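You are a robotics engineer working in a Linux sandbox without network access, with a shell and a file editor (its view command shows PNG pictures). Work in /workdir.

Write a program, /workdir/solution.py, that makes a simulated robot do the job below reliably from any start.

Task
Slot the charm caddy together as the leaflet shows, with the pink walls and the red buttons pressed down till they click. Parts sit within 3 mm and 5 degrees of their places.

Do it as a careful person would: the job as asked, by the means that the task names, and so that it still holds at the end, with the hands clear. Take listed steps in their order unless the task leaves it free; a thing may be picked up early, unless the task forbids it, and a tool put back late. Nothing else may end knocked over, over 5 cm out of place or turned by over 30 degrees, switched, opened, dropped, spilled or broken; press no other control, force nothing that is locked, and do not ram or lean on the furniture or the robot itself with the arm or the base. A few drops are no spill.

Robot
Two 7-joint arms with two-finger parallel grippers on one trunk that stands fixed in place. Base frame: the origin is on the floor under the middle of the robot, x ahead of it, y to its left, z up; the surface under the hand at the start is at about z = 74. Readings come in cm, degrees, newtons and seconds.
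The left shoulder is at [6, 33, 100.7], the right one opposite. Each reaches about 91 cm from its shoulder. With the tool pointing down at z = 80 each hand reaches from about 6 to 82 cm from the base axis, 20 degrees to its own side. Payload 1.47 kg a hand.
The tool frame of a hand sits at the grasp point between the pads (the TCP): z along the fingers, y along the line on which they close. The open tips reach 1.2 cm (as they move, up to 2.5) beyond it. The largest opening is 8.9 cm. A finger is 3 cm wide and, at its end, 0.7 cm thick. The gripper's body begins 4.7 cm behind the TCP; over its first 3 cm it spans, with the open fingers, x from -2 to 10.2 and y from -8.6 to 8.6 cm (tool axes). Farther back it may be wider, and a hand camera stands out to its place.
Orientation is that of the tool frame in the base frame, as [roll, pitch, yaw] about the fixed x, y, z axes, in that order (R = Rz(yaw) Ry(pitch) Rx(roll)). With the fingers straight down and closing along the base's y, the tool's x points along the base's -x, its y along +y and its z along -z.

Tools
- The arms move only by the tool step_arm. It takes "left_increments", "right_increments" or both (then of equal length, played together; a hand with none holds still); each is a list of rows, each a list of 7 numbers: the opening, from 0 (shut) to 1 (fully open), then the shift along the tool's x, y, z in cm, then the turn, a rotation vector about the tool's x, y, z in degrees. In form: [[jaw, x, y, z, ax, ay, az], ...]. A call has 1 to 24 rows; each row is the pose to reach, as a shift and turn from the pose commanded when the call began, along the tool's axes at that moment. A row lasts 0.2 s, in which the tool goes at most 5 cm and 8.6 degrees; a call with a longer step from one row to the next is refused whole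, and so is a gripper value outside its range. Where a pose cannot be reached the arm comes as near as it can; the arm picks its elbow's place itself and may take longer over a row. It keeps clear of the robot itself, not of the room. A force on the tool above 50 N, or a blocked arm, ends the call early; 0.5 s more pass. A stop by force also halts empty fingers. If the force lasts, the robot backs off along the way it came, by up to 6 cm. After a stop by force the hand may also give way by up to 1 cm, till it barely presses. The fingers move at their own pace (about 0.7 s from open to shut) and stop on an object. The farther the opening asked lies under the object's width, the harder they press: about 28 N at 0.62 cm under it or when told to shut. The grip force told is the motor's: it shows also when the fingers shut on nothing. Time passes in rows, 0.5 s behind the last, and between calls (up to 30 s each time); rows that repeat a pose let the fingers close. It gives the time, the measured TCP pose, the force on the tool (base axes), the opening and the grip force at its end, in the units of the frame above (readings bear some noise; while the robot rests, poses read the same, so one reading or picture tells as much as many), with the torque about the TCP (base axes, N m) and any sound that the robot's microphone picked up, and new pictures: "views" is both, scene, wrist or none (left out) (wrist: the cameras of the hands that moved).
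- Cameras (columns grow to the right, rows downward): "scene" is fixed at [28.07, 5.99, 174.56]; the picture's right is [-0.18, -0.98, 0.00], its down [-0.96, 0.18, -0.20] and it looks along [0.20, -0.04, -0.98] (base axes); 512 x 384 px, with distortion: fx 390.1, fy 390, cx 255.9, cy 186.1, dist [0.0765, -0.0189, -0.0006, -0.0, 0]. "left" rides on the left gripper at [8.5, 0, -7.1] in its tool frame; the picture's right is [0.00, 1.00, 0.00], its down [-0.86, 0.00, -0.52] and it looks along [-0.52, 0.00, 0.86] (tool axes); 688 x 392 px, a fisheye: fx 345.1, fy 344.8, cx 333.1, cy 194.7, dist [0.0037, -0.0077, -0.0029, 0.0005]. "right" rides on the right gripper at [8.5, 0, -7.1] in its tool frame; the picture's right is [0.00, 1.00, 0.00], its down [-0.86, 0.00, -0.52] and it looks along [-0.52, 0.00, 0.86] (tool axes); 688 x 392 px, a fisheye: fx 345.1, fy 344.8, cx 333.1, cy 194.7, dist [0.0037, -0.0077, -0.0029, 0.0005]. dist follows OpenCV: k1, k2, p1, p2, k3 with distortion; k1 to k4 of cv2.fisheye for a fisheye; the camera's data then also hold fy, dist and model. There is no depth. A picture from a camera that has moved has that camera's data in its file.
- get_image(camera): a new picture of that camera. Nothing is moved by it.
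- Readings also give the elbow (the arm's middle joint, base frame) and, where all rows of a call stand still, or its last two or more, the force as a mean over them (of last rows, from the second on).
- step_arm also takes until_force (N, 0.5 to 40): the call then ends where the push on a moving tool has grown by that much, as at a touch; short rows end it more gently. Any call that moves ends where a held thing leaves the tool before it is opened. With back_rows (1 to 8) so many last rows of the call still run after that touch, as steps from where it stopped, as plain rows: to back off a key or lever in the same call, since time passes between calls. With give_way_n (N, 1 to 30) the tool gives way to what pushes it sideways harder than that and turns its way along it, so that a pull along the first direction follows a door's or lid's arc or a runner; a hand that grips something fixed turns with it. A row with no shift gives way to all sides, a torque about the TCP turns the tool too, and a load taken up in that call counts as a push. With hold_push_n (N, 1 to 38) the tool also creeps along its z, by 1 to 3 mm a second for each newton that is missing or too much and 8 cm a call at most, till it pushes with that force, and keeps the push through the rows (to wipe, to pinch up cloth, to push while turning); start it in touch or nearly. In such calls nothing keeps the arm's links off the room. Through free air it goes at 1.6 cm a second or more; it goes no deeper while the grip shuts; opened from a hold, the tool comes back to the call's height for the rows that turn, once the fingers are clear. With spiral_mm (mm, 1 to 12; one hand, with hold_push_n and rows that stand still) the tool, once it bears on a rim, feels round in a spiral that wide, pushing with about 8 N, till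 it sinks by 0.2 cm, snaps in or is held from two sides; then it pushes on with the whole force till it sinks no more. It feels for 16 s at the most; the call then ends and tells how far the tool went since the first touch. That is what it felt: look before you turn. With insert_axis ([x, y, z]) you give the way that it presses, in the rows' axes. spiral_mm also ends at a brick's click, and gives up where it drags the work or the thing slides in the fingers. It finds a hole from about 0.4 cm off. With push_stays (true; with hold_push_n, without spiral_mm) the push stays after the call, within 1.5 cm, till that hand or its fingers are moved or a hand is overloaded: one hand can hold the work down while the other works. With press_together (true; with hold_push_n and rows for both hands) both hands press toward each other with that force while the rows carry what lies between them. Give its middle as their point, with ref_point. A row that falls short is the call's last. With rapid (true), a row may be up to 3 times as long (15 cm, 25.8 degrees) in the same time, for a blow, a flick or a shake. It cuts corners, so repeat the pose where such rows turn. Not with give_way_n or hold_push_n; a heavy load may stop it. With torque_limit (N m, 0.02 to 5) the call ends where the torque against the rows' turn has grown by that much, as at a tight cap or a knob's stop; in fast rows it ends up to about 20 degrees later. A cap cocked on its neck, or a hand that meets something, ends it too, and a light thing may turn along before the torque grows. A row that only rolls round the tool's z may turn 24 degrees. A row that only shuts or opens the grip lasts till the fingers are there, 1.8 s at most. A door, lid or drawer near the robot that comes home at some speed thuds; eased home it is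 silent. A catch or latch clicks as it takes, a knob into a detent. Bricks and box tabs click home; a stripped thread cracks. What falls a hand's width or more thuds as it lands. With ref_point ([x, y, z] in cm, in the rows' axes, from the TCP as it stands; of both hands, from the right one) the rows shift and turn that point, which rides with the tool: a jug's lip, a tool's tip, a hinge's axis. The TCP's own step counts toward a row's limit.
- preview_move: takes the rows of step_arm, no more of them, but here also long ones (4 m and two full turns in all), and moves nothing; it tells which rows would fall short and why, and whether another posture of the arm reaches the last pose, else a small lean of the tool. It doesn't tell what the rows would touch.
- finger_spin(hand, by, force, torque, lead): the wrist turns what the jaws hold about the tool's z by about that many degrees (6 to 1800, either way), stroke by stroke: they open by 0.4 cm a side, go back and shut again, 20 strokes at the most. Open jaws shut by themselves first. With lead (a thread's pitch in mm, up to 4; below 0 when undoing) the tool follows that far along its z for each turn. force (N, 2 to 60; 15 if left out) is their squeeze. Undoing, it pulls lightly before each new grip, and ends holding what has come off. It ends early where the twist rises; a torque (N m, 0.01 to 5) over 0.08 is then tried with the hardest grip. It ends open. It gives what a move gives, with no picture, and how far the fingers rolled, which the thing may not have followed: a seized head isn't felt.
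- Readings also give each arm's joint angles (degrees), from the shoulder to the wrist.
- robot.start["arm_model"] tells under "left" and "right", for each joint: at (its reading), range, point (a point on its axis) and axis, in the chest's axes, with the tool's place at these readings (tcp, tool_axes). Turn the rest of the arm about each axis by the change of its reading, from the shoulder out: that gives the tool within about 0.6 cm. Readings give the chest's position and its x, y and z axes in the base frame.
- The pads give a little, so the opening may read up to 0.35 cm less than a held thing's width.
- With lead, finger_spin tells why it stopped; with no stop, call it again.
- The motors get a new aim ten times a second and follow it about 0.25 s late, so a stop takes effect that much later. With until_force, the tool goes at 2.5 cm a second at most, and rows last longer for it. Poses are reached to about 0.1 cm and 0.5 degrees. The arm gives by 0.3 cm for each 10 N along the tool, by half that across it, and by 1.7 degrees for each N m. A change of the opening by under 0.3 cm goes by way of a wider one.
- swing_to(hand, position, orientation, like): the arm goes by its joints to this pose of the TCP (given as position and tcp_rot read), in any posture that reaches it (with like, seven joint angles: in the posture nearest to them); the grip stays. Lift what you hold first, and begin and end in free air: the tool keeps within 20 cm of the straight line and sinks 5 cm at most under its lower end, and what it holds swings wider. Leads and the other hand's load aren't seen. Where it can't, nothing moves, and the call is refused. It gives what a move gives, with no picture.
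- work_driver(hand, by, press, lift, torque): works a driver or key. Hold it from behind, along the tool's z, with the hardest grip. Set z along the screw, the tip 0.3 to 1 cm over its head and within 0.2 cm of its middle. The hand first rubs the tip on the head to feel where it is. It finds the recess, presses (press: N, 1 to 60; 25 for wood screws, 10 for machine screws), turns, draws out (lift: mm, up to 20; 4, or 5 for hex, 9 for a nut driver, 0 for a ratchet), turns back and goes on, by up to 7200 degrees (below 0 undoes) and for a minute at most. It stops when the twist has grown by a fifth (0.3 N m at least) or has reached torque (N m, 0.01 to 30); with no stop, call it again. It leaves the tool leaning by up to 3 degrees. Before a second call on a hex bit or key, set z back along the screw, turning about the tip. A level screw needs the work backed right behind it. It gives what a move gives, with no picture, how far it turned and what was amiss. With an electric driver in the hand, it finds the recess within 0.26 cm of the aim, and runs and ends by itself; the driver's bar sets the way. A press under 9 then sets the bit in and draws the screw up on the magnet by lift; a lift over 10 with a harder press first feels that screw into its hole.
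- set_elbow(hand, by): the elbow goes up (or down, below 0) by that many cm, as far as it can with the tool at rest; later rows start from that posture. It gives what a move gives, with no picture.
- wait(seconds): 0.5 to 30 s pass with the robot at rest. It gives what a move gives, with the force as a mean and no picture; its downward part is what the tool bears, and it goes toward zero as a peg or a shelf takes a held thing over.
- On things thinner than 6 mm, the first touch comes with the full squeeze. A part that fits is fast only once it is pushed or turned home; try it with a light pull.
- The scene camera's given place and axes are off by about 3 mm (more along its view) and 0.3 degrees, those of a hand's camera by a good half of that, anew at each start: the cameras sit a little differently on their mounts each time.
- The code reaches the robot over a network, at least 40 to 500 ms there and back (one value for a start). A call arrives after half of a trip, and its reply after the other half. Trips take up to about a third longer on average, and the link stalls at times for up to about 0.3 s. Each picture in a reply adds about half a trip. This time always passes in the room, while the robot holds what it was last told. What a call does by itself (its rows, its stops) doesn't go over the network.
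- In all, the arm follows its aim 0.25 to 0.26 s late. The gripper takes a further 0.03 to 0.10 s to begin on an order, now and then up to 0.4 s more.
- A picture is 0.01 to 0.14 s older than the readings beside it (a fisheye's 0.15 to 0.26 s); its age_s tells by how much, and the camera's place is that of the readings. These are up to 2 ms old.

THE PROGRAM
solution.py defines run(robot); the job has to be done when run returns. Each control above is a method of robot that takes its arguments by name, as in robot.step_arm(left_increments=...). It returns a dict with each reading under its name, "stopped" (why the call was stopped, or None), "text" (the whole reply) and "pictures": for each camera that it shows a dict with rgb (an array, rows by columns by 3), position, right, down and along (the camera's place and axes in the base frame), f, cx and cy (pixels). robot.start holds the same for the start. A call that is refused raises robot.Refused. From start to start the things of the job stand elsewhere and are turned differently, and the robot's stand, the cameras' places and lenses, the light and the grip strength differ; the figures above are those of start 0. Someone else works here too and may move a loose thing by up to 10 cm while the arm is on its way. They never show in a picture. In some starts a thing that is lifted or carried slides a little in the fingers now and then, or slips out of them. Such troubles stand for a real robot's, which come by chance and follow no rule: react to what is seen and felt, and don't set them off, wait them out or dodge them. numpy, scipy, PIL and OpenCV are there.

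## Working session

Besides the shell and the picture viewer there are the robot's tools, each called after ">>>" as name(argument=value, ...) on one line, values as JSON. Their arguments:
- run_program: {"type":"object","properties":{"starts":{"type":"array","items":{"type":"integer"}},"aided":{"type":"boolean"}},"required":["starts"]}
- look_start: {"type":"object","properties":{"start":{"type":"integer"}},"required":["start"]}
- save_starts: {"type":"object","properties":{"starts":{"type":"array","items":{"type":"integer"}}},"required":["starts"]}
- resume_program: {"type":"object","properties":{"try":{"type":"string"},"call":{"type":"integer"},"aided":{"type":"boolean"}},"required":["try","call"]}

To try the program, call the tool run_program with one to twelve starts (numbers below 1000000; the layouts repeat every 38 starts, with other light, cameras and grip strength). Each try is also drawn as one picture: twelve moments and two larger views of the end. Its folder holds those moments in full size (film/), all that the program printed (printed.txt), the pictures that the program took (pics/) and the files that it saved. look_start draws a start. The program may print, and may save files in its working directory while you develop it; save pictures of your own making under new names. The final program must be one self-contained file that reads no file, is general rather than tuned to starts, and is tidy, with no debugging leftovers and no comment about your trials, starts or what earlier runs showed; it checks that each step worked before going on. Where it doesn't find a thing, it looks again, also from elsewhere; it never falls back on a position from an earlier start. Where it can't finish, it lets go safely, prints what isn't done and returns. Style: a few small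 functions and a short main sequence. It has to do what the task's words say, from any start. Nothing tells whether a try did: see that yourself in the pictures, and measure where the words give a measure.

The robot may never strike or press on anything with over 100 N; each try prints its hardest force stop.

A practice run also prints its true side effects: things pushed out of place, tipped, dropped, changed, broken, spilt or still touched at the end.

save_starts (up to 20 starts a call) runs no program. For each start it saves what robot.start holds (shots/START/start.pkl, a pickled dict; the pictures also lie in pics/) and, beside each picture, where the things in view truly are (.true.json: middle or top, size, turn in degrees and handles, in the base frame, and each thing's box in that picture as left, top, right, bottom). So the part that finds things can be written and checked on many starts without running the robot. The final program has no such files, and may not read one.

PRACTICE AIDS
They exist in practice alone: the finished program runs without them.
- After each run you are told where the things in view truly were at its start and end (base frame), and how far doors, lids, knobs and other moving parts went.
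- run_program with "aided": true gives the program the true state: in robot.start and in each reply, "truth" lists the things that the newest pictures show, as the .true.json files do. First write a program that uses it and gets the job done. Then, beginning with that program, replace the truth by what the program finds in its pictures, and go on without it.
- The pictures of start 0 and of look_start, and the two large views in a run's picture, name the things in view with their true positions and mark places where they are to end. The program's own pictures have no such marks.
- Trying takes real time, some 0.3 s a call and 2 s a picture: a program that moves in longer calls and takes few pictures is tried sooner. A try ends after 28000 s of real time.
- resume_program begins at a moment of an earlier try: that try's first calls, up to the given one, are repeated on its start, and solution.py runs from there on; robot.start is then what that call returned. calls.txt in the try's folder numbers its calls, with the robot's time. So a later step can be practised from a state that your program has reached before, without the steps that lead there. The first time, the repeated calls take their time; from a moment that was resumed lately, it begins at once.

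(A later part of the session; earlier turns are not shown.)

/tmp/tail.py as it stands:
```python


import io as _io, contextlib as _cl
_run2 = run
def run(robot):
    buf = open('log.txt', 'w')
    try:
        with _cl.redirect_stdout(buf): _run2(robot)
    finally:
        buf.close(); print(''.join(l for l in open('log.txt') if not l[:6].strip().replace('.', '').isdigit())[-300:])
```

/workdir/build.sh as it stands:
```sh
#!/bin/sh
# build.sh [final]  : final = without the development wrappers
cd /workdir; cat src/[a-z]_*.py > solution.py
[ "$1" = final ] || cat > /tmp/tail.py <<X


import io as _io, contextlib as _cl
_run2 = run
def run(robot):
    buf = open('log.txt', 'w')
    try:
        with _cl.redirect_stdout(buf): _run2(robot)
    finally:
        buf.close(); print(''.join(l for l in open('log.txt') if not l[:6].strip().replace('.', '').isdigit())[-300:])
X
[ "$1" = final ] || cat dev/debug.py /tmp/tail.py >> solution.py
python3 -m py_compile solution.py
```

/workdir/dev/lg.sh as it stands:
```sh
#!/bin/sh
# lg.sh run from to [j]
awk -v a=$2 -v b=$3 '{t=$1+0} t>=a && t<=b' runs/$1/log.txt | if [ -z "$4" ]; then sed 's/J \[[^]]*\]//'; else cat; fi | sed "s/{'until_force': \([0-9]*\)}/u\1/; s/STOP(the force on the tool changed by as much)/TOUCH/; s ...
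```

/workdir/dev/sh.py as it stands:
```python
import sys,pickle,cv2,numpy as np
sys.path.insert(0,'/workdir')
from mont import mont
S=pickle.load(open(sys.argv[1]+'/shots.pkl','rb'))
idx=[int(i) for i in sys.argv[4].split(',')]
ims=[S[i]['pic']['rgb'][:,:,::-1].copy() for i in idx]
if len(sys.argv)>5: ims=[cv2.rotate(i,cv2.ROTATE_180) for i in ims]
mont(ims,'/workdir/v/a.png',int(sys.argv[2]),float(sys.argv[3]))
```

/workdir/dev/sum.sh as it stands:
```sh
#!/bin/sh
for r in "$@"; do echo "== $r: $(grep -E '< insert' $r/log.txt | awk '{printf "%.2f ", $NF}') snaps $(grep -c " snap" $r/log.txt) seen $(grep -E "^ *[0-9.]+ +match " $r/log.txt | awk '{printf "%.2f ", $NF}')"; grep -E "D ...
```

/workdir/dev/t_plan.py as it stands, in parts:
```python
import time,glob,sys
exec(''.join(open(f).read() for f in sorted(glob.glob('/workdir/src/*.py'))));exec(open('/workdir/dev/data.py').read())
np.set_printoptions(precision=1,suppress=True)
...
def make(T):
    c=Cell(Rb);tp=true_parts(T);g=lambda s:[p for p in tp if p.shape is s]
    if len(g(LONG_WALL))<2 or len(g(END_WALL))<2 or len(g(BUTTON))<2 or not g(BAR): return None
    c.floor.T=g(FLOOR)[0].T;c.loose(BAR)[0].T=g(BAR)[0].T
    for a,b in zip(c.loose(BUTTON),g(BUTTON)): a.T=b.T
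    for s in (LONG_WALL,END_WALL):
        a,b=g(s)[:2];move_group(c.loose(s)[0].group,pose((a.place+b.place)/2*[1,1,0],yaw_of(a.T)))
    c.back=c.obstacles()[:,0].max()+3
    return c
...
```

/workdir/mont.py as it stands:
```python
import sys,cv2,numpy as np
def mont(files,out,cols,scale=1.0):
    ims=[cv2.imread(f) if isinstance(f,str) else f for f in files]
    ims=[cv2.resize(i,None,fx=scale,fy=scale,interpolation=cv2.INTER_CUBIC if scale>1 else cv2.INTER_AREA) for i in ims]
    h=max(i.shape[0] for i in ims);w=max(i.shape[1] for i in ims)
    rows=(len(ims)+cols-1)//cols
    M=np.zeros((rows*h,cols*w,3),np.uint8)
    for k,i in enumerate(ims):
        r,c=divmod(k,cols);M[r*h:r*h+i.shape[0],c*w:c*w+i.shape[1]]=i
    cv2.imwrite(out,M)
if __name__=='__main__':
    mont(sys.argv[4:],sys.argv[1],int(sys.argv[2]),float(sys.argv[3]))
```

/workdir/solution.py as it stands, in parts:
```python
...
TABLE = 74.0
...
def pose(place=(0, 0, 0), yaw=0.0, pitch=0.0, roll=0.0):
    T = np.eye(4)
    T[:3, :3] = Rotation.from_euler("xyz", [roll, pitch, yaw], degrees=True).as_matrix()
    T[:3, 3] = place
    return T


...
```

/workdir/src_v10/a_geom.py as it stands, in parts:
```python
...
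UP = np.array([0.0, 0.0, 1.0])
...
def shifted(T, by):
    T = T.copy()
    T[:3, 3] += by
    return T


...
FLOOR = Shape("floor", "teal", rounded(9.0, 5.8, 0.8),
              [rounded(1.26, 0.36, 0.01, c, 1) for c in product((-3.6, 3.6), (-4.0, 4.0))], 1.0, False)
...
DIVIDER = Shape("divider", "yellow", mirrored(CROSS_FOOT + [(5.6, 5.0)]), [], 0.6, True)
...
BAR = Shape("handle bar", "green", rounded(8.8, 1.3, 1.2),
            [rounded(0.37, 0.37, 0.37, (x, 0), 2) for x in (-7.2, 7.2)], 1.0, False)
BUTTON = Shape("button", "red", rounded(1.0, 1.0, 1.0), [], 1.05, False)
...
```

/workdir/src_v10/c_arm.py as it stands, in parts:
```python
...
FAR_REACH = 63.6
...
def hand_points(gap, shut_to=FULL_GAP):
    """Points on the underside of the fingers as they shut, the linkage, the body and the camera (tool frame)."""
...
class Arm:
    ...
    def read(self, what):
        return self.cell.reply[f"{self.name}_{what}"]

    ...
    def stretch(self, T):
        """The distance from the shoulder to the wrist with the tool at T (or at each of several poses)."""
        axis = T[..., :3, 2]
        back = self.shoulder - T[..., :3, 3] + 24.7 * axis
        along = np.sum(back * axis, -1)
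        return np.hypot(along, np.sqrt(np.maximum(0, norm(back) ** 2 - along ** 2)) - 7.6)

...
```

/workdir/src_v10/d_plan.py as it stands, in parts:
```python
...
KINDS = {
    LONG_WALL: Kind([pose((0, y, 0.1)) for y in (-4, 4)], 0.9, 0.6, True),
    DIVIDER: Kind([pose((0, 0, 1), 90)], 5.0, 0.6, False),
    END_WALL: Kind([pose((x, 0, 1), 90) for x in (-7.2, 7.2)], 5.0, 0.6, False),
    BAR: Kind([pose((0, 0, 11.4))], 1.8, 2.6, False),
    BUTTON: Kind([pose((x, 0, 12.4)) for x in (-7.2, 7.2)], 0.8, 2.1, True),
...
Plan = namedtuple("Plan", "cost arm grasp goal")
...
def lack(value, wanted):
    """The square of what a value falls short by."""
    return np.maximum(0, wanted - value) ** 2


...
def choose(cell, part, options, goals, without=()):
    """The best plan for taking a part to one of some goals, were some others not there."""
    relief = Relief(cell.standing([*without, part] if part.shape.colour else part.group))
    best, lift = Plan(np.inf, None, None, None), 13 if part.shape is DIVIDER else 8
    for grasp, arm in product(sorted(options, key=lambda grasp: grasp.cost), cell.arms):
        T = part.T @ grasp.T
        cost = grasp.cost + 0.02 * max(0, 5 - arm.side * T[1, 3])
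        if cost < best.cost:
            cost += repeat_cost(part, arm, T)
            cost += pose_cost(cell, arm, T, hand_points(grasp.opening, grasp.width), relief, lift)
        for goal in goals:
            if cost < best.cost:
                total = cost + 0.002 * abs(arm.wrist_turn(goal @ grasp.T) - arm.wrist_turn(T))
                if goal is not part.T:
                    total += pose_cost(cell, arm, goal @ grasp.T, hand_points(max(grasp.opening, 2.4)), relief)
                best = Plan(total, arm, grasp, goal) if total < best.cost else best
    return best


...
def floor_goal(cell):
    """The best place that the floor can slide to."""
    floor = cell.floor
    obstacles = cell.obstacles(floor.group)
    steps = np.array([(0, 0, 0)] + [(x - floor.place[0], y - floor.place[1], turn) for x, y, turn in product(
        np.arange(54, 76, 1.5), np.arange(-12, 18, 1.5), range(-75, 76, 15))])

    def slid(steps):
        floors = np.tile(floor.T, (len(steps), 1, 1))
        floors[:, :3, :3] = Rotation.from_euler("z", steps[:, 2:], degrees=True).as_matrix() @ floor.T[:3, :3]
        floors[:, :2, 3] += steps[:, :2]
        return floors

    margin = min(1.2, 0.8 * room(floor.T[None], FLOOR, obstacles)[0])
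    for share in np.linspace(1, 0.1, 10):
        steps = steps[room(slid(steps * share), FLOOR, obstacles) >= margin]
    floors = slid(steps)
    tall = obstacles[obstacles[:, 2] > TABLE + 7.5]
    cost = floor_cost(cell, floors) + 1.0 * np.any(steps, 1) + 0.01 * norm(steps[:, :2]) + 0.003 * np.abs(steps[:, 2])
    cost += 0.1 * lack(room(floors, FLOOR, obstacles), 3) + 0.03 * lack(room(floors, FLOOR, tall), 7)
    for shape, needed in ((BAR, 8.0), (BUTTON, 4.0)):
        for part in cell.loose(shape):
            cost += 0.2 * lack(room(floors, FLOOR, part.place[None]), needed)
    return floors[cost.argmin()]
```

```bash
cd /workdir && sed -i 's/c.back=c.obstacles()\[:,0\].max()+3$/c.back=c.obstacles()[:,0].max()+3;c.bench=cv2.convexHull(c.obstacles()[:, :2].astype(np.float32))/' dev/t_plan.py && sed "s#/workdir/src/\*.py#/workdir/src_v10/*.py#" dev/t_plan.py > /tmp/t_plan_old.py && python3 - <<'E'
p='src/d_plan.py'; s=open(p).read()
def rep(a,b):
    global s
    assert s.count(a)==1,a; s=s.replace(a,b)
rep('''    best, lift = Plan(np.inf, None, None, None), 13 if part.shape is DIVIDER else 8
''','''    best, lift = Plan(np.inf, None, None, None), 13 if part.shape is DIVIDER else 8
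    entry = UP * (KINDS[part.shape].entry if part.shape in KINDS else 0)
''')
rep('''hand_points(max(grasp.opening, 2.4)), relief)
''','''hand_points(max(grasp.opening, 2.4)), relief)
                    total += 20 * lack(FAR_REACH - 0.5, arm.stretch(shifted(goal @ grasp.T, entry)))
''')
rep('''    """The best place that the floor can slide to."""''','''    """The best place that the floor can slide to; the table is known to reach only as far as the kit stood."""''')
rep('''    for shape, needed in ((BAR, 8.0), (BUTTON, 4.0)):
''','''    cost += 0.5 * lack(floors[:, 0, 3] - np.abs(floors[:, 0, :2]) @ FLOOR.extent, cell.bench[..., 0].min() - 0.5)
    for shape, needed in ((BAR, 8.0), (BUTTON, 4.0)):
''')
open(p,'w').write(s)
E
(timeout 560 python3 /tmp/t_plan_old.py > /tmp/po.txt & timeout 560 python3 dev/t_plan.py > /tmp/pn.txt; wait); wc -l /tmp/po.txt /tmp/pn.txt; diff <(sed 's/ [0-9]*s$//' /tmp/po.txt) <(sed 's/ [0-9]*s$//' /tmp/pn.txt)
```

```text
   38 /tmp/po.txt
   38 /tmp/pn.txt
   76 total
32c32
< s31 (66,-4,-13)->(58,-3,-13) [2.1 0. ] |ll 0 l0 a0.0 o2.6 |lr 10 l41 a6.5 o2.6 |dr 7 l27 a-0.7 o2.0 |er 0 l10 a0.0 o2.6 |er 0 l0 a0.0 o2.6 |hl 0 l0 a0.0 o4.4 |bl 1 l10 a0.6 o3.9 |br 0 l0 a0.0 o3.9
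---
> s31 (66,-4,-13)->(62,-4,-43) [2.1 0. ] |ll 0 l0 a0.0 o2.6 |lr 9 l41 a6.5 o2.6 |dr 8 l27 a-0.7 o2.0 |er 0 l10 a0.0 o2.6 |er 0 l0 a0.0 o2.6 |hl 0 l0 a0.0 o4.4 |br 2 l10 a0.5 o3.9 |br 0 l0 a0.0 o3.9
```

```bash
cd /workdir && cat bx.sh && cat > dev/x_edge.py <<'E'


_fg = floor_goal
_first = [True]
def floor_goal(cell):
    if _first[0]:
        _first[0] = False
        return pose((53.1, -0.2, TABLE), -19)
    return _fg(cell)
E
./bx.sh dev/x_edge.py && tail -30 solution.py | head -14
```

```text
#!/bin/sh
# bx.sh extra files : development build with test rigs
cd /workdir; ./build.sh; cat src/[a-z]_*.py dev/debug.py "$@" /tmp/tail.py > solution.py; python3 -m py_compile solution.py
_wrap('insert', lambda r, *a: r)
_post('choose', lambda r, c, p, *a: 'none' if r.arm is None else '%s %s cost %.1f lean %.0f open %.1f at %s in part %s goal %s' % (p.shape.name, r.arm.name, r.cost, lean_of(p.T @ r.grasp.T), r.grasp.opening, desc(p.T @ r.grasp.T), r.grasp.T[:3, 3], desc(r.goal @ r.grasp.T)))
_post('floor_goal', lambda r, c: desc(c.floor.T) + ' -> ' + desc(r) + ' cost %s' % floor_cost(c, np.array([c.floor.T, r])))
_post('fit_mount', lambda r, *a: 'agree %.2f' % r[1])
_post('sighting', lambda r, c, a, g, *x: ('match %.2f ' % match(g, r, c.standing(g) + c.carried()) if r else 'NONE ') + desc(g[0].T) + ' ' + ' '.join(terr(p) for p in g[:2]))
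_run = run
def run(robot):
    t = time.process_time()
    try: _run(robot)
    finally:
        pickle.dump(SHOTS, open('shots.pkl', 'wb')); print('cpu %.0f s, pictures %d' % (time.process_time() - t, len(SHOTS)))


_fg = floor_goal
```

>>> run_program(starts=[31,69], aided=true)

```text
start 31: the program ran to its end; ended at 675 s after 326 calls; force stops 0; side effects: none; picture: runs/034_start31/film.png
truly, at the start (base frame, cm): caddy floor middle [65.8, -3.5, 74.5], turned -13.0 degrees; divider middle [72.9, -22.5, 77.7], turned -128.0 degrees; end wall middle [69.9, -26.4, 81.3], turned -128.0 degrees; end wall middle [76.0, -18.5, 81.3], turned -128.0 degrees; handle bar middle [62.6, 23.9, 74.5], turned 70.0 degrees; long wall middle [73.2, 17.4, 78.1], turned -108.0 degrees; long wall middle [77.9, 15.9, 78.1], turned -108.0 degrees; locking button middle [62.5, 9.0, 74.7], turned 48.0 degrees; locking button middle [52.8, -15.1, 74.7], turned 119.0 degrees; slotted block middle [72.9, -22.5, 75.5], turned -38.0 degrees; address label middle [72.3, 35.5, 81.5], turned -90.0 degrees; slotted block middle [75.6, 16.7, 75.5], turned -108.0 degrees
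truly, at the end (base frame, cm): caddy floor middle [61.4, -2.6, 74.5], turned -33.0 degrees; divider middle [61.4, -2.6, 77.5], turned -33.0 degrees; end wall middle [55.3, 1.4, 81.1], turned -33.0 degrees; end wall middle [67.4, -6.5, 81.1], turned -33.0 degrees; handle bar middle [61.4, -2.6, 86.0], turned -33.0 degrees; long wall middle [63.6, 0.8, 77.1], turned 147.0 degrees; long wall middle [59.2, -5.9, 77.1], turned 147.0 degrees; locking button middle [67.4, -6.5, 87.2], turned 44.0 degrees; locking button middle [55.3, 1.4, 87.2], turned 146.0 degrees
cpu 34 s, pictures 81

start 69: the program ran to its end; ended at 648 s after 298 calls; force stops 0; side effects: none; picture: runs/034_start69/film.png
truly, at the start (base frame, cm): caddy floor middle [65.8, -3.5, 74.5], turned -13.0 degrees; divider middle [72.9, -22.5, 77.7], turned -128.0 degrees; end wall middle [69.9, -26.4, 81.3], turned -128.0 degrees; end wall middle [76.0, -18.5, 81.3], turned -128.0 degrees; handle bar middle [62.6, 23.9, 74.5], turned 70.0 degrees; long wall middle [73.2, 17.4, 78.1], turned -108.0 degrees; long wall middle [77.9, 15.9, 78.1], turned -108.0 degrees; locking button middle [62.5, 9.0, 74.7], turned 48.0 degrees; locking button middle [52.8, -15.1, 74.7], turned 119.0 degrees; address label middle [72.3, 35.5, 81.5], turned -90.0 degrees; slotted block middle [75.6, 16.7, 75.5], turned -108.0 degrees; slotted block middle [72.9, -22.5, 75.5], turned -38.0 degrees; label feeder middle [76.1, 35.5, 77.7], turned -90.0 degrees
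truly, at the end (base frame, cm): caddy floor middle [61.5, -3.0, 74.5], turned -33.0 degrees; divider middle [61.5, -3.0, 77.5], turned -33.0 degrees; end wall middle [55.5, 0.9, 81.1], turned -33.0 degrees; end wall middle [67.5, -7.0, 81.1], turned -33.0 degrees; handle bar middle [61.5, -3.0, 86.0], turned -33.0 degrees; long wall middle [63.7, 0.3, 77.1], turned 147.0 degrees; long wall middle [59.3, -6.4, 77.1], turned 147.0 degrees; locking button middle [67.5, -7.0, 87.2], turned 14.0 degrees; locking button middle [55.5, 0.9, 87.2], turned 146.0 degrees
cpu 35 s, pictures 77
```

```bash
cd /workdir && grep -h "floor_goal\|sighting.*floor" runs/034_start31/log.txt | head -8 | cut -c1-170; grep -h "floor_goal" runs/034_start69/log.txt | cut -c1-170; dev/sum.sh runs/034_* | cut -c1-200; cp -r src src_v11; ./build.sh final; awk 'length>120' solution.py | wc -l; diff dev/final_031.py solution.py; cp solution.py dev/final_035.py
```

```text
  55.6     sighting match 0.95 [65.88 -3.27 74.  ] y-12.9 ERR[floor [ 0.02  0.24 -0.  ] 0.1 tilt0]
  74.2     sighting match 0.95 [53.43 -0.15 74.  ] y-18.9 ERR[floor [ 0.17  0.21 -0.  ] 0.1 tilt0]
  74.2   floor_goal [53.43 -0.15 74.  ] y-18.9 -> [61.5 -3.  74. ] y-33.9 cost [0. 0.]
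  85.2     sighting match 0.96 [53.23 -0.5  74.  ] y-18.5 ERR[floor [ 0.09 -0.18 -0.  ] 0.5 tilt0]
 102.1     sighting match 0.96 [61.35 -2.81 74.  ] y-32.6 ERR[floor [ 0.15 -0.15 -0.  ] 0.4 tilt0]
 102.1   floor_goal [61.35 -2.81 74.  ] y-32.6 -> [61.35 -2.81 74.  ] y-32.6 cost [0. 0.]
 174.1     sighting match 0.98 [61.27 -2.62 74.  ] y-32.5 ERR[floor [-0.01 -0.03 -0.  ] 0.5 tilt0]
 177.3     sighting match 0.98 [61.28 -2.61 74.  ] y-32.5 ERR[floor [-0.01 -0.02 -0.  ] 0.5 tilt0]
  77.0   floor_goal [52.59 -0.3  74.  ] y-18.8 -> [61.5 -3.  74. ] y-33.8 cost [0. 0.]
  98.7   floor_goal [61.34 -2.65 74.  ] y-32.6 -> [61.34 -2.65 74.  ] y-32.6 cost [0.03 0.03]
== runs/034_start31: 0.00 0.00 0.01 0.15 0.16 0.08 0.00 0.00  snaps 4 seen 0.93 1.00 0.98 0.96 0.99 0.91 0.94 0.94 
 224.3 measure_grip SLID [ 0.07 -0.06 -0.66] [ 0. -0.34 0. ] held ERR[long wall [-0.03 -0.1 -0.12] 0.2 tilt0] 
 227.9 measure_grip SLID [-0.06 -0. 0.31] [-0. 0.34 0. ] held ERR[long wall [-0.07 -0.1 0.17] 0.2 tilt0] 
 385.8 measure_grip SLID [-0.28 -0.01 -0.38] [0. 2.5 0. ] held ERR[end wall [ 0.12 -0.02 0.04] 0.4 tilt2] 
 431.3 DROPPED [ 58.9 -5.53 100.57] stopped in row 12 (right hand): the held thing left the tool; the commanded pose is now the measured one thud
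 435.0 > locate end wall 
 552.9 measure_grip SLID [ 0.07 -0.05 -0.4 ] [ 0. 0.01 -0. ] held ERR[handle bar [ 0.04 -0.09 -0.08] -0.3 tilt0] 
== runs/034_start69: 0.00 0.00 -0.02 0.00 0.00 0.14 0.00 0.00  snaps 4 seen 0.26 0.98 0.98 0.95 0.99 0.91 0.87 0.93 
 173.5 measure_grip SLID [ 0.32 -0.01 -0.04] [ 0. 0.12 -0. ] held ERR[long wall [ 0.02 -0.01 -0.03] 0.5 tilt0] 
 188.4 > locate long wall 
 266.4 measure_grip SLID [ 0.11 -0.01 0.23] [ 0. 0.3 -0. ] held ERR[long wall [ 0.08 -0.08 0.26] -0.4 tilt0] 
0
882a883
>     entry = UP * (KINDS[part.shape].entry if part.shape in KINDS else 0)
893a895
>                     total += 20 * lack(FAR_REACH - 0.5, arm.stretch(shifted(goal @ grasp.T, entry)))
1032c1034
<     """The best place that the floor can slide to."""
---
>     """The best place that the floor can slide to; the table is known to reach only as far as the kit stood."""
1050a1053
>     cost += 0.5 * lack(floors[:, 0, 3] - np.abs(floors[:, 0, :2]) @ FLOOR.extent, cell.bench[..., 0].min() - 0.5)
```

```bash
cd /workdir && dev/lg.sh 034_start69 168 225 | cut -c1-210 | grep -v "^ *[0-9.]* \. [lr] [0-9]* .*g[0-9.]* $"
```

```text
 168.2 . r 24 [ 44.4 -28.42 99.74] y147 e0.30/0.2 F [0.0, -0.1, -0.1] g8.88 held ERR[long wall [-0.23 0.04 0.02] 0.5 tilt0]
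 171.9 . r 15 [ 51.03 -20.75 98.02] y60 e0.10/0.4 F [0.2, 0.2, 0.4] g8.88 held ERR[long wall [-0.31 -0.01 0.02] 0.5 tilt0]
 173.5 set_elbow right [-35.6, -15.3, 40.3, 132.5, 42.8, 50.7, 99.9] None
 173.5 pic 17 right held ERR[long wall [-0.3 -0.01 0.01] 0.5 tilt0]
 173.5 sighting match 0.99 [61.36 -2.6 74. ] y-32.7 ERR[floor [ 0.1 -0.05 0. ] 0.3 tilt0]
 173.5 pic 18 left held ERR[long wall [-0.3 -0.01 0.01] 0.5 tilt0]
 173.5 measure_grip SLID [ 0.32 -0.01 -0.04] [ 0. 0.12 -0. ] held ERR[long wall [ 0.02 -0.01 -0.03] 0.5 tilt0] ERR[floor [0.06 0. 0. ] 0.4 tilt0]
 177.6 . l 4 [63.25 1.05 81.95] y148 e0.09/0.3 F [0.2, -0.3, -0.9] g0.60 u4 held ERR[long wall [0.04 0.03 0.01] 0.5 tilt0]
 177.6 lookout [ 51.01 -20.81 98. ] y60.0 facing 1.00 apart 25
 177.6 pic 19 right held ERR[long wall [ 0.04 0.03 -0.09] 0.5 tilt0]
 177.6 sighting match 0.98 [61.36 -2.65 74. ] y-32.8 ERR[floor [ 0.13 -0.1 0. ] 0.2 tilt0]
 177.6 pic 20 left held ERR[long wall [ 0.04 0.03 -0.09] 0.5 tilt0]
 177.6 measure_grip same held ERR[long wall [ 0.04 0.03 -0.09] 0.5 tilt0] ERR[floor [ 0.07 -0. 0. ] 0.4 tilt0]
 180.7 . l 3 [63.38 0.97 81.15] y147 e0.08/0.4 F [-0.4, -0.7, -0.1] g0.60 u4 held ERR[long wall [ 0.04 -0.06 0.02] 0.0 tilt0]
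 184.7 . l 19 [63.45 0.95 79.69] y148 e0.52/0.3 F [0.3, 0.8, -0.1] g0.60 u4 TOUCH snap held ERR[long wall [ 0.05 0.05 -0.05] 0.5 tilt0]
 184.7 lower 0.00
 184.7 < insert 0.0
 188.4 > confirm left long wall 
 188.4 lookout [ 51.02 -20.82 98. ] y60.0 facing 1.00 apart 25
 188.4 pic 21 right 
 188.4 sighting match 0.78 [61.5 -2.67 74. ] y-32.8 ERR[floor [ 0.18 -0.09 0. ] 0.2 tilt0] ERR[long wall [ 0.11 -0.06 -0.05] 0.2 tilt0]
 188.4 match 0.2578685808945334
 188.4 > locate long wall 
 197.3 pic 22 left 
 202.3 pic 23 left 
 207.3 pic 24 left 
 207.3 find_fallen True [63.54 0.82 77. ] tilt 1 ERR[long wall [ 0.07 0.01 -0.1 ] 0.4 tilt0]
 213.0 pic 25 left 
 217.8 pic 26 left 
 222.7 pic 27 left 
 222.7 find_fallen True [63.56 0.79 77. ] tilt 1 ERR[long wall [ 0.03 0.02 -0.1 ] 0.5 tilt0]
 222.7 < locate [63.56 0.79 77. ] up [0.01 0.02 1. ] above 0 ERR[long wall [ 0.03 0.02 -0.1 ] 0.5 tilt0]
 222.7 < confirm True
 222.7 click_home True clicks 1
 222.7 > install long wall
 222.7 choose long wall left cost 0.2 lean 0 open 2.6 at [72.93 17.34 80.6 ] y-108.1 in part [0. 0. 5.4] goal [59.27 -5.89 79.5 ] y147.3
 222.7 > take_aim left long wall 
```

```bash
cd /workdir && python3 dev/sh.py runs/034_start69 2 1.0 19,21 r && cmp solution.py dev/final_035.py && echo final in place
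```

```text
final in place
```

View /workdir/v/a.png

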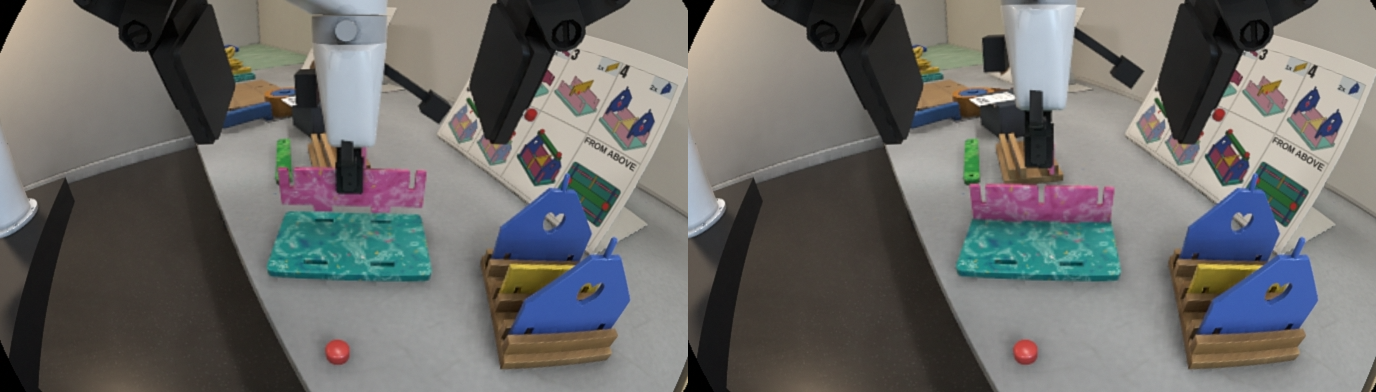

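>>> run_program(starts=[191,194,197,200,203,206,209,212,216,219,221,226])

```text
start 191: the program ran to its end; ended at 479 s after 250 calls; force stops 0; side effects: none; picture: runs/035_start191/film.png
truly, at the start (base frame, cm): caddy floor middle [69.3, 4.4, 74.5], turned 117.0 degrees; divider middle [70.5, -18.9, 77.7], turned -67.0 degrees; end wall middle [72.5, -23.4, 81.3], turned -67.0 degrees; end wall middle [68.5, -14.3, 81.3], turned -67.0 degrees; handle bar middle [49.5, 20.1, 74.5], turned -94.0 degrees; long wall middle [62.9, 28.0, 78.1], turned -73.0 degrees; long wall middle [67.6, 29.5, 78.1], turned -73.0 degrees; locking button middle [44.7, -4.7, 74.7], turned 43.0 degrees; locking button middle [56.3, -22.9, 74.7], turned -144.0 degrees; flower head middle [58.1, -62.7, 74.6], turned -59.0 degrees; flower head middle [58.2, -54.0, 74.6], turned 3.0 degrees; slotted block middle [65.2, 28.7, 75.5], turned -73.0 degrees; flower head middle [67.2, -62.3, 74.6], turned 34.0 degrees; address label middle [62.3, 45.5, 81.5], turned -90.0 degrees; flower head middle [67.0, -54.2, 74.6], turned -90.0 degrees; label feeder middle [66.1, 45.5, 77.7], turned -90.0 degrees
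truly, at the end (base frame, cm): caddy floor middle [62.0, 1.6, 74.5], turned 116.0 degrees; divider middle [62.0, 1.6, 77.5], turned -64.0 degrees; end wall middle [58.9, 8.0, 81.1], turned -64.0 degrees; end wall middle [65.2, -4.9, 81.1], turned -64.0 degrees; handle bar middle [62.0, 1.6, 86.0], turned -64.0 degrees; long wall middle [65.6, 3.3, 77.1], turned -64.0 degrees; long wall middle [58.4, -0.2, 77.1], turned -64.0 degrees; locking button middle [65.2, -4.9, 87.2], turned 40.0 degrees; locking button middle [58.9, 8.0, 87.2], turned -118.0 degrees; address label middle [62.3, 45.5, 81.5], turned -90.0 degrees; flower head middle [58.2, -54.0, 74.6], turned 3.0 degrees; label feeder middle [66.1, 45.5, 77.7], turned -90.0 degrees; flower head middle [58.1, -62.7, 74.6], turned -59.0 degrees; blue tape gun middle [59.9, 60.4, 76.9], turned 10.0 degrees

start 194: the program ran to its end; ended at 501 s after 258 calls; force stops 0; side effects: none; picture: runs/035_start194/film.png
truly, at the start (base frame, cm): caddy floor middle [59.9, 3.0, 74.5], turned -99.0 degrees; divider middle [59.1, -21.0, 77.7], turned -94.0 degrees; end wall middle [58.7, -25.9, 81.3], turned -94.0 degrees; end wall middle [59.4, -16.0, 81.3], turned -94.0 degrees; handle bar middle [43.2, 15.8, 74.5], turned -92.0 degrees; long wall middle [62.8, 28.7, 78.1], turned -121.0 degrees; long wall middle [67.0, 26.1, 78.1], turned -121.0 degrees; locking button middle [46.9, 0.6, 74.7], turned -19.0 degrees; locking button middle [48.4, -24.3, 74.7], turned 141.0 degrees; slotted block middle [59.1, -21.0, 75.5], turned -4.0 degrees; address label middle [57.3, 45.5, 81.5], turned -90.0 degrees; slotted block middle [64.9, 27.4, 75.5], turned -121.0 degrees; label feeder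 middle [61.1, 45.5, 77.7], turned -90.0 degrees; flower head middle [62.2, -45.5, 74.6], turned -28.0 degrees
truly, at the end (base frame, cm): caddy floor middle [60.2, 2.7, 74.5], turned -100.0 degrees; divider middle [60.3, 2.7, 77.5], turned -100.0 degrees; end wall middle [59.0, -4.4, 81.1], turned -100.0 degrees; end wall middle [61.5, 9.8, 81.1], turned -100.0 degrees; handle bar middle [60.2, 2.7, 86.0], turned -100.0 degrees; long wall middle [56.3, 3.4, 77.1], turned -100.0 degrees; long wall middle [64.2, 2.0, 77.1], turned -100.0 degrees; locking button middle [61.5, 9.8, 87.2], turned -29.0 degrees; locking button middle [59.0, -4.4, 87.2], turned 161.0 degrees; address label middle [57.3, 45.5, 81.5], turned -90.0 degrees; flower head middle [53.2, -53.9, 74.6], turned 3.0 degrees; label feeder middle [61.1, 45.5, 77.7], turned -90.0 degrees; flower head middle [53.2, -62.6, 74.6], turned -59.0 degrees; blue tape gun middle [54.9, 60.4, 76.9], turned 10.0 degrees; flower head middle [62.2, -45.5, 74.6], turned -28.0 degrees; flower head middle [62.1, -54.2, 74.6], turned -90.0 degrees

start 197: the program ran to its end; ended at 595 s after 259 calls; force stops 0; side effects: none; picture: runs/035_start197/film.png
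truly, at the start (base frame, cm): caddy floor middle [62.2, -1.6, 74.5], turned -89.0 degrees; divider middle [71.5, -23.6, 77.7], turned -98.0 degrees; end wall middle [70.8, -28.6, 81.3], turned -98.0 degrees; end wall middle [72.2, -18.7, 81.3], turned -98.0 degrees; handle bar middle [50.3, 3.6, 74.5], turned 83.0 degrees; long wall middle [70.0, 20.2, 78.1], turned -99.0 degrees; long wall middle [74.9, 19.4, 78.1], turned -99.0 degrees; locking button middle [76.7, 1.6, 74.7], turned -123.0 degrees; locking button middle [73.1, -34.6, 74.7], turned 169.0 degrees; slotted block middle [72.4, 19.8, 75.5], turned -99.0 degrees; address label middle [62.3, 40.5, 81.5], turned -90.0 degrees; slotted block middle [71.5, -23.6, 75.5], turned -8.0 degrees
truly, at the end (base frame, cm): caddy floor middle [62.4, -1.8, 74.5], turned -89.0 degrees; divider middle [62.5, -1.8, 77.5], turned -89.0 degrees; end wall middle [62.3, 5.4, 81.1], turned -89.0 degrees; end wall middle [62.5, -9.0, 81.1], turned -89.0 degrees; handle bar middle [62.4, -1.8, 86.0], turned 91.0 degrees; long wall middle [66.4, -1.7, 77.1], turned -89.0 degrees; long wall middle [58.4, -1.8, 77.1], turned -89.0 degrees; locking button middle [62.5, -9.0, 87.2], turned -152.0 degrees; locking button middle [62.3, 5.4, 87.2], turned -160.0 degrees; address label middle [62.3, 40.5, 81.5], turned -90.0 degrees; flower head middle [58.2, -58.9, 74.6], turned 3.0 degrees; blue tape gun middle [59.9, 55.4, 76.9], turned 10.0 degrees; label feeder middle [66.1, 40.5, 77.7], turned -90.0 degrees

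start 200: the program ran to its end; ended at 605 s after 309 calls; force stops 0; side effects: none; picture: runs/035_start200/film.png
truly, at the start (base frame, cm): caddy floor middle [70.4, -6.0, 74.5], turned -68.0 degrees; divider middle [68.6, -27.4, 77.7], turned -73.0 degrees; end wall middle [70.0, -32.2, 81.3], turned -73.0 degrees; end wall middle [67.1, -22.6, 81.3], turned -73.0 degrees; handle bar middle [58.3, 17.0, 74.5], turned 121.0 degrees; long wall middle [76.3, 15.7, 78.1], turned -91.0 degrees; long wall middle [81.3, 15.7, 78.1], turned -91.0 degrees; locking button middle [49.9, 1.8, 74.7], turned -84.0 degrees; locking button middle [57.2, 0.6, 74.7], turned -170.0 degrees; address label middle [67.3, 35.5, 81.5], turned -90.0 degrees; label feeder middle [71.1, 35.5, 77.7], turned -90.0 degrees; flower head middle [63.2, -63.9, 74.6], turned 3.0 degrees
truly, at the end (base frame, cm): caddy floor middle [58.4, -12.0, 74.5], turned -68.0 degrees; divider middle [58.4, -12.0, 77.5], turned -68.0 degrees; end wall middle [55.7, -5.4, 81.1], turned -68.0 degrees; end wall middle [61.2, -18.7, 81.1], turned -68.0 degrees; handle bar middle [58.5, -12.0, 86.0], turned 112.0 degrees; long wall middle [62.1, -10.5, 77.1], turned -68.0 degrees; long wall middle [54.7, -13.5, 77.1], turned -68.0 degrees; locking button middle [55.7, -5.4, 87.2], turned -92.0 degrees; locking button middle [61.2, -18.7, 87.2], turned -177.0 degrees; address label middle [67.3, 35.5, 81.5], turned -90.0 degrees; blue tape gun middle [64.9, 50.4, 76.9], turned 10.0 degrees

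start 203: the program ran to its end; ended at 1023 s after 436 calls; force stops 0; side effects: none; picture: runs/035_start203/film.png
truly, at the start (base frame, cm): caddy floor middle [59.0, 7.0, 74.5], turned -90.0 degrees; divider middle [65.4, -14.9, 77.7], turned -80.0 degrees; end wall middle [66.3, -19.8, 81.3], turned -80.0 degrees; end wall middle [64.5, -10.0, 81.3], turned -80.0 degrees; handle bar middle [42.6, 2.0, 74.5], turned 118.0 degrees; long wall middle [58.3, 31.2, 78.1], turned -91.0 degrees; long wall middle [63.3, 31.1, 78.1], turned -91.0 degrees; locking button middle [48.3, -23.0, 74.7], turned 176.0 degrees; locking button middle [72.0, 9.3, 74.7], turned -109.0 degrees; slotted block middle [60.8, 31.1, 75.5], turned -91.0 degrees; address label middle [57.3, 50.5, 81.5], turned -90.0 degrees; slotted block middle [65.4, -14.9, 75.5], turned 10.0 degrees
truly, at the end (base frame, cm): caddy floor middle [58.9, 7.0, 74.5], turned -90.0 degrees; divider middle [58.9, 6.9, 77.5], turned 90.0 degrees; end wall middle [58.9, -0.3, 81.1], turned -90.0 degrees; end wall middle [58.8, 14.1, 81.1], turned -90.0 degrees; handle bar middle [58.8, 6.9, 86.0], turned 90.0 degrees; long wall middle [62.9, 7.0, 77.1], turned -90.0 degrees; long wall middle [54.9, 6.9, 77.1], turned -90.0 degrees; locking button middle [58.8, 14.1, 87.2], turned -154.0 degrees; locking button middle [58.9, -0.2, 87.2], turned -109.0 degrees; address label middle [57.3, 50.5, 81.5], turned -90.0 degrees; flower head middle [53.2, -48.9, 74.6], turned 3.0 degrees; flower head middle [53.2, -57.6, 74.6], turned -59.0 degrees; label feeder middle [61.1, 50.5, 77.7], turned -90.0 degrees; flower head middle [62.2, -40.5, 74.6], turned -28.0 degrees; slotted block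 middle [60.7, 31.1, 75.5], turned -91.0 degrees; flower head middle [62.1, -49.2, 74.6], turned -90.0 degrees

start 206: the program ran to its end; ended at 562 s after 267 calls; force stops 0; side effects: none; picture: runs/035_start206/film.png
truly, at the start (base frame, cm): caddy floor middle [62.0, -7.2, 74.5], turned -71.0 degrees; divider middle [67.3, -30.0, 77.7], turned -91.0 degrees; end wall middle [67.2, -35.0, 81.3], turned -91.0 degrees; end wall middle [67.3, -25.0, 81.3], turned -91.0 degrees; handle bar middle [45.9, -6.3, 74.5], turned -68.0 degrees; long wall middle [61.7, 14.4, 78.1], turned -86.0 degrees; long wall middle [66.7, 14.8, 78.1], turned -86.0 degrees; locking button middle [43.3, -26.0, 74.7], turned -164.0 degrees; locking button middle [46.3, -34.5, 74.7], turned 88.0 degrees; slotted block middle [64.2, 14.6, 75.5], turned -86.0 degrees; address label middle [57.3, 35.5, 81.5], turned -90.0 degrees; slotted block middle [67.3, -30.0, 75.5], turned -1.0 degrees; label feeder middle [61.1, 35.5, 77.7], turned -90.0 degrees; flower head middle [62.2, -55.5, 74.6], turned -28.0 degrees; flower head middle [53.2, -63.9, 74.6], turned 3.0 degrees
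truly, at the end (base frame, cm): caddy floor middle [62.4, -7.3, 74.5], turned -71.0 degrees; divider middle [62.4, -7.3, 77.5], turned -72.0 degrees; end wall middle [60.1, -0.4, 81.1], turned -71.0 degrees; end wall middle [64.7, -14.1, 81.1], turned -71.0 degrees; handle bar middle [62.3, -7.3, 86.0], turned -71.0 degrees; long wall middle [66.1, -6.0, 77.1], turned -72.0 degrees; long wall middle [58.6, -8.5, 77.1], turned -71.0 degrees; locking button middle [64.7, -14.1, 87.2], turned -142.0 degrees; locking button middle [60.1, -0.5, 87.2], turned 137.0 degrees; address label middle [57.3, 35.5, 81.5], turned -90.0 degrees; blue tape gun middle [54.9, 50.4, 76.9], turned 10.0 degrees; label feeder middle [61.1, 35.5, 77.7], turned -90.0 degrees; flower head middle [53.2, -63.9, 74.6], turned 3.0 degrees; flower head middle [62.2, -55.5, 74.6], turned -28.0 degrees
truly, parts that move: brown carton right bottom flap turns from 90 (shut) to 0 (open) degrees: -0 at the start, -0 to -0 on the way, -0 at the end; brown carton back bottom flap turns from 90 (shut) to 0 (open) degrees: 0 at the start, 0 to 0 on the way, 0 at the end; brown carton right wall turns from 90 (shut) to 0 (open) degrees: 2 at the start, 2 to 2 on the way, 2 at the end

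start 209: the program ran to its end; ended at 486 s after 254 calls; force stops 0; side effects: none; picture: runs/035_start209/film.png
truly, at the start (base frame, cm): caddy floor middle [65.9, 6.2, 74.5], turned -109.0 degrees; divider middle [71.1, -17.1, 77.7], turned -104.0 degrees; end wall middle [69.8, -21.9, 81.3], turned -104.0 degrees; end wall middle [72.3, -12.2, 81.3], turned -104.0 degrees; handle bar middle [52.1, 29.0, 74.5], turned 67.0 degrees; long wall middle [63.3, 27.8, 78.1], turned -87.0 degrees; long wall middle [68.3, 28.0, 78.1], turned -87.0 degrees; locking button middle [52.9, -14.0, 74.7], turned 159.0 degrees; locking button middle [51.6, 3.4, 74.7], turned -28.0 degrees; slotted block middle [65.8, 27.9, 75.5], turned -87.0 degrees; address label middle [62.3, 45.5, 81.5], turned -90.0 degrees; label feeder middle [66.1, 45.5, 77.7], turned -90.0 degrees; blue tape gun middle [59.9, 60.4, 76.9], turned 10.0 degrees
truly, at the end (base frame, cm): caddy floor middle [62.2, 6.0, 74.5], turned -84.0 degrees; divider middle [62.2, 6.0, 77.5], turned -84.0 degrees; end wall middle [61.4, 13.2, 81.1], turned -84.0 degrees; end wall middle [63.0, -1.1, 81.1], turned -84.0 degrees; handle bar middle [62.2, 6.0, 86.0], turned 96.0 degrees; long wall middle [66.1, 6.4, 77.1], turned -84.0 degrees; long wall middle [58.2, 5.6, 77.1], turned -84.0 degrees; locking button middle [61.4, 13.2, 87.2], turned -165.0 degrees; locking button middle [63.0, -1.2, 87.2], turned -22.0 degrees; address label middle [62.3, 45.5, 81.5], turned -90.0 degrees; flower head middle [58.2, -53.9, 74.6], turned 3.0 degrees; label feeder middle [66.1, 45.5, 77.7], turned -90.0 degrees; flower head middle [58.2, -62.6, 74.6], turned -59.0 degrees; blue tape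 gun middle [59.9, 60.4, 76.9], turned 10.0 degrees

start 212: the program ran to its end; ended at 527 s after 267 calls; force stops 0; side effects: none; picture: runs/035_start212/film.png
truly, at the start (base frame, cm): caddy floor middle [73.1, 8.9, 74.5], turned -36.0 degrees; divider middle [70.2, -16.5, 77.7], turned -94.0 degrees; end wall middle [69.8, -21.5, 81.3], turned -94.0 degrees; end wall middle [70.6, -11.5, 81.3], turned -94.0 degrees; handle bar middle [50.3, 3.5, 74.5], turned 90.0 degrees; long wall middle [76.2, 31.5, 78.1], turned -99.0 degrees; long wall middle [81.2, 30.8, 78.1], turned -99.0 degrees; locking button middle [56.6, 1.6, 74.7], turned -113.0 degrees; locking button middle [57.8, -16.3, 74.7], turned 169.0 degrees; address label middle [67.3, 50.5, 81.5], turned -90.0 degrees; slotted block middle [78.7, 31.2, 75.5], turned -99.0 degrees; label feeder middle [71.1, 50.5, 77.7], turned -90.0 degrees; slotted block middle [70.2, -16.5, 75.5], turned -4.0 degrees
truly, at the end (base frame, cm): caddy floor middle [61.9, 11.9, 74.5], turned -49.0 degrees; divider middle [61.9, 11.9, 77.5], turned -49.0 degrees; end wall middle [57.3, 17.4, 81.1], turned -50.0 degrees; end wall middle [66.6, 6.4, 81.1], turned -49.0 degrees; handle bar middle [62.0, 11.9, 86.0], turned 131.0 degrees; long wall middle [65.0, 14.5, 77.1], turned -50.0 degrees; long wall middle [58.9, 9.3, 77.1], turned -50.0 degrees; locking button middle [66.6, 6.4, 87.2], turned -102.0 degrees; locking button middle [57.3, 17.3, 87.2], turned -151.0 degrees; address label middle [67.3, 50.5, 81.5], turned -90.0 degrees; flower head middle [63.2, -48.9, 74.6], turned 3.0 degrees; flower head middle [63.2, -57.6, 74.6], turned -59.0 degrees

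start 216: the program ran to its end; ended at 704 s after 320 calls; force stops 0; side effects: none; picture: runs/035_start216/film.png
truly, at the start (base frame, cm): caddy floor middle [65.2, 13.8, 74.5], turned -94.0 degrees; divider middle [69.8, -7.0, 77.7], turned -99.0 degrees; end wall middle [69.0, -12.0, 81.3], turned -99.0 degrees; end wall middle [70.6, -2.1, 81.3], turned -99.0 degrees; handle bar middle [50.1, 18.6, 74.5], turned -91.0 degrees; long wall middle [67.1, 38.8, 78.1], turned -88.0 degrees; long wall middle [72.1, 39.0, 78.1], turned -88.0 degrees; locking button middle [43.3, 0.8, 74.7], turned -176.0 degrees; locking button middle [53.6, 6.1, 74.7], turned 176.0 degrees; slotted block middle [69.8, -7.0, 75.5], turned -9.0 degrees; address label middle [62.3, 55.5, 81.5], turned -90.0 degrees; slotted block middle [69.6, 38.9, 75.5], turned -88.0 degrees; flower head middle [67.2, -35.5, 74.6], turned -28.0 degrees
truly, at the end (base frame, cm): caddy floor middle [64.0, 12.3, 74.5], turned -81.0 degrees; divider middle [64.0, 12.2, 77.5], turned -81.0 degrees; end wall middle [62.9, 19.4, 81.1], turned -81.0 degrees; end wall middle [65.1, 5.1, 81.1], turned -81.0 degrees; handle bar middle [64.0, 12.2, 86.0], turned -81.0 degrees; long wall middle [68.0, 12.9, 77.1], turned -82.0 degrees; long wall middle [60.0, 11.7, 77.1], turned 99.0 degrees; locking button middle [62.9, 19.4, 87.2], turned -137.0 degrees; locking button middle [65.1, 5.1, 87.2], turned 166.0 degrees; flower head middle [58.2, -43.9, 74.6], turned 3.0 degrees; address label middle [62.3, 55.5, 81.5], turned -90.0 degrees; flower head middle [58.2, -52.6, 74.6], turned -59.0 degrees; label feeder middle [66.1, 55.5, 77.7], turned -90.0 degrees

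start 219: the program ran to its end; ended at 648 s after 321 calls; force stops 0; side effects: none; picture: runs/035_start219/film.png
truly, at the start (base frame, cm): caddy floor middle [58.3, -5.5, 74.5], turned 20.0 degrees; divider middle [61.8, -24.7, 77.7], turned -104.0 degrees; end wall middle [60.5, -29.5, 81.3], turned -104.0 degrees; end wall middle [63.0, -19.8, 81.3], turned -104.0 degrees; handle bar middle [47.5, 17.1, 74.5], turned -102.0 degrees; long wall middle [61.9, 19.0, 78.1], turned -86.0 degrees; long wall middle [66.9, 19.3, 78.1], turned -86.0 degrees; locking button middle [56.3, 12.3, 74.7], turned 22.0 degrees; locking button middle [38.3, -13.3, 74.7], turned 100.0 degrees; slotted block middle [64.4, 19.2, 75.5], turned -86.0 degrees; slotted block middle [61.8, -24.7, 75.5], turned -14.0 degrees; address label middle [57.3, 40.5, 81.5], turned -90.0 degrees; label feeder middle [61.1, 40.5, 77.7], turned -90.0 degrees
truly, at the end (base frame, cm): caddy floor middle [58.5, -6.2, 74.5], turned 20.0 degrees; divider middle [58.6, -6.2, 77.5], turned -160.0 degrees; end wall middle [51.8, -8.7, 81.1], turned -160.0 degrees; end wall middle [65.3, -3.7, 81.1], turned -160.0 degrees; handle bar middle [58.5, -6.2, 86.0], turned -160.0 degrees; long wall middle [59.9, -10.0, 77.1], turned -160.0 degrees; long wall middle [57.2, -2.4, 77.1], turned -160.0 degrees; locking button middle [65.4, -3.7, 87.2], turned 12.0 degrees; locking button middle [51.7, -8.7, 87.2], turned 121.0 degrees; address label middle [57.3, 40.5, 81.5], turned -90.0 degrees; label feeder middle [61.1, 40.5, 77.7], turned -90.0 degrees; blue tape gun middle [54.9, 55.4, 76.9], turned 10.0 degrees; flower head middle [53.2, -58.9, 74.6], turned 3.0 degrees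; flower head middle [62.2, -50.5, 74.6], turned -28.0 degrees; flower head middle [53.2, -67.6, 74.6], turned -59.0 degrees; slotted block middle [61.8, -24.8, 75.5], turned -15.0 degrees
truly, parts that move: brown carton right bottom flap turns from 90 (shut) to 0 (open) degrees: -0 at the start, -0 to -0 on the way, -0 at the end

start 221: the program ran to its end; ended at 616 s after 307 calls; force stops 0; side effects: none; picture: runs/035_start221/film.png
truly, at the start (base frame, cm): caddy floor middle [65.8, -3.5, 74.5], turned -13.0 degrees; divider middle [72.9, -22.5, 77.7], turned -128.0 degrees; end wall middle [69.9, -26.4, 81.3], turned -128.0 degrees; end wall middle [76.0, -18.5, 81.3], turned -128.0 degrees; handle bar middle [62.6, 23.9, 74.5], turned 70.0 degrees; long wall middle [73.2, 17.4, 78.1], turned -108.0 degrees; long wall middle [77.9, 15.9, 78.1], turned -108.0 degrees; locking button middle [62.5, 9.0, 74.7], turned 48.0 degrees; locking button middle [52.8, -15.1, 74.7], turned 119.0 degrees; slotted block middle [72.9, -22.5, 75.5], turned -38.0 degrees; address label middle [72.3, 35.5, 81.5], turned -90.0 degrees
truly, at the end (base frame, cm): caddy floor middle [61.8, -4.4, 74.5], turned -39.0 degrees; divider middle [61.9, -4.4, 77.5], turned -39.0 degrees; end wall middle [56.2, 0.1, 81.1], turned -39.0 degrees; end wall middle [67.4, -9.0, 81.1], turned -39.0 degrees; handle bar middle [61.8, -4.4, 86.0], turned -39.0 degrees; long wall middle [64.4, -1.3, 77.1], turned -39.0 degrees; long wall middle [59.3, -7.6, 77.1], turned 141.0 degrees; locking button middle [67.4, -9.0, 87.2], turned 39.0 degrees; locking button middle [56.2, 0.1, 87.2], turned 119.0 degrees
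truly, parts that move: brown carton right bottom flap turns from 90 (shut) to 0 (open) degrees: -0 at the start, -0 to -0 on the way, -0 at the end; brown carton right wall turns from 90 (shut) to 0 (open) degrees: 2 at the start, 2 to 2 on the way, 2 at the end; brown carton back bottom flap turns from 90 (shut) to 0 (open) degrees: 0 at the start, 0 to 0 on the way, 0 at the end; brown carton right top flap turns from 90 (shut) to 0 (open) degrees: -0 at the start, -0 to -0 on the way, -0 at the end

start 226: the program ran to its end; ended at 903 s after 439 calls; force stops 0; side effects: none; picture: runs/035_start226/film.png
truly, at the start (base frame, cm): caddy floor middle [68.0, -9.8, 74.5], turned -78.0 degrees; divider middle [73.6, -29.0, 77.7], turned -90.0 degrees; end wall middle [73.6, -34.0, 81.3], turned -90.0 degrees; end wall middle [73.6, -24.0, 81.3], turned -90.0 degrees; handle bar middle [57.1, 15.9, 74.5], turned -116.0 degrees; long wall middle [67.4, 17.3, 78.1], turned -88.0 degrees; long wall middle [72.4, 17.5, 78.1], turned -88.0 degrees; locking button middle [57.0, 2.7, 74.7], turned 108.0 degrees; locking button middle [55.3, -16.1, 74.7], turned 99.0 degrees; slotted block middle [69.9, 17.4, 75.5], turned -88.0 degrees; address label middle [67.3, 35.5, 81.5], turned -90.0 degrees; label feeder middle [71.1, 35.5, 77.7], turned -90.0 degrees; slotted block middle [73.6, -29.0, 75.5], turned 0.0 degrees
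truly, at the end (base frame, cm): caddy floor middle [63.8, -9.2, 74.5], turned -55.0 degrees; divider middle [63.8, -9.2, 77.5], turned -55.0 degrees; end wall middle [59.8, -3.3, 81.1], turned -55.0 degrees; end wall middle [67.9, -15.2, 81.1], turned -55.0 degrees; handle bar middle [63.8, -9.2, 86.0], turned -55.0 degrees; long wall middle [67.1, -7.0, 77.1], turned -55.0 degrees; long wall middle [60.5, -11.5, 77.1], turned -55.0 degrees; locking button middle [59.8, -3.3, 87.2], turned 110.0 degrees; locking button middle [67.9, -15.2, 87.2], turned 103.0 degrees; address label middle [67.3, 35.5, 81.5], turned -90.0 degrees; blue tape gun middle [64.9, 50.4, 76.9], turned 10.0 degrees
truly, parts that move: brown carton right bottom flap turns from 90 (shut) to 0 (open) degrees: -0 at the start, -0 to -0 on the way, -0 at the end; brown carton right wall turns from 90 (shut) to 0 (open) degrees: 2 at the start, 2 to 2 on the way, 2 at the end; brown carton back bottom flap turns from 90 (shut) to 0 (open) degrees: 0 at the start, 0 to 0 on the way, 0 at the end; brown carton right top flap turns from 90 (shut) to 0 (open) degrees: -0 at the start, -0 to -0 on the way, -0 at the end
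```

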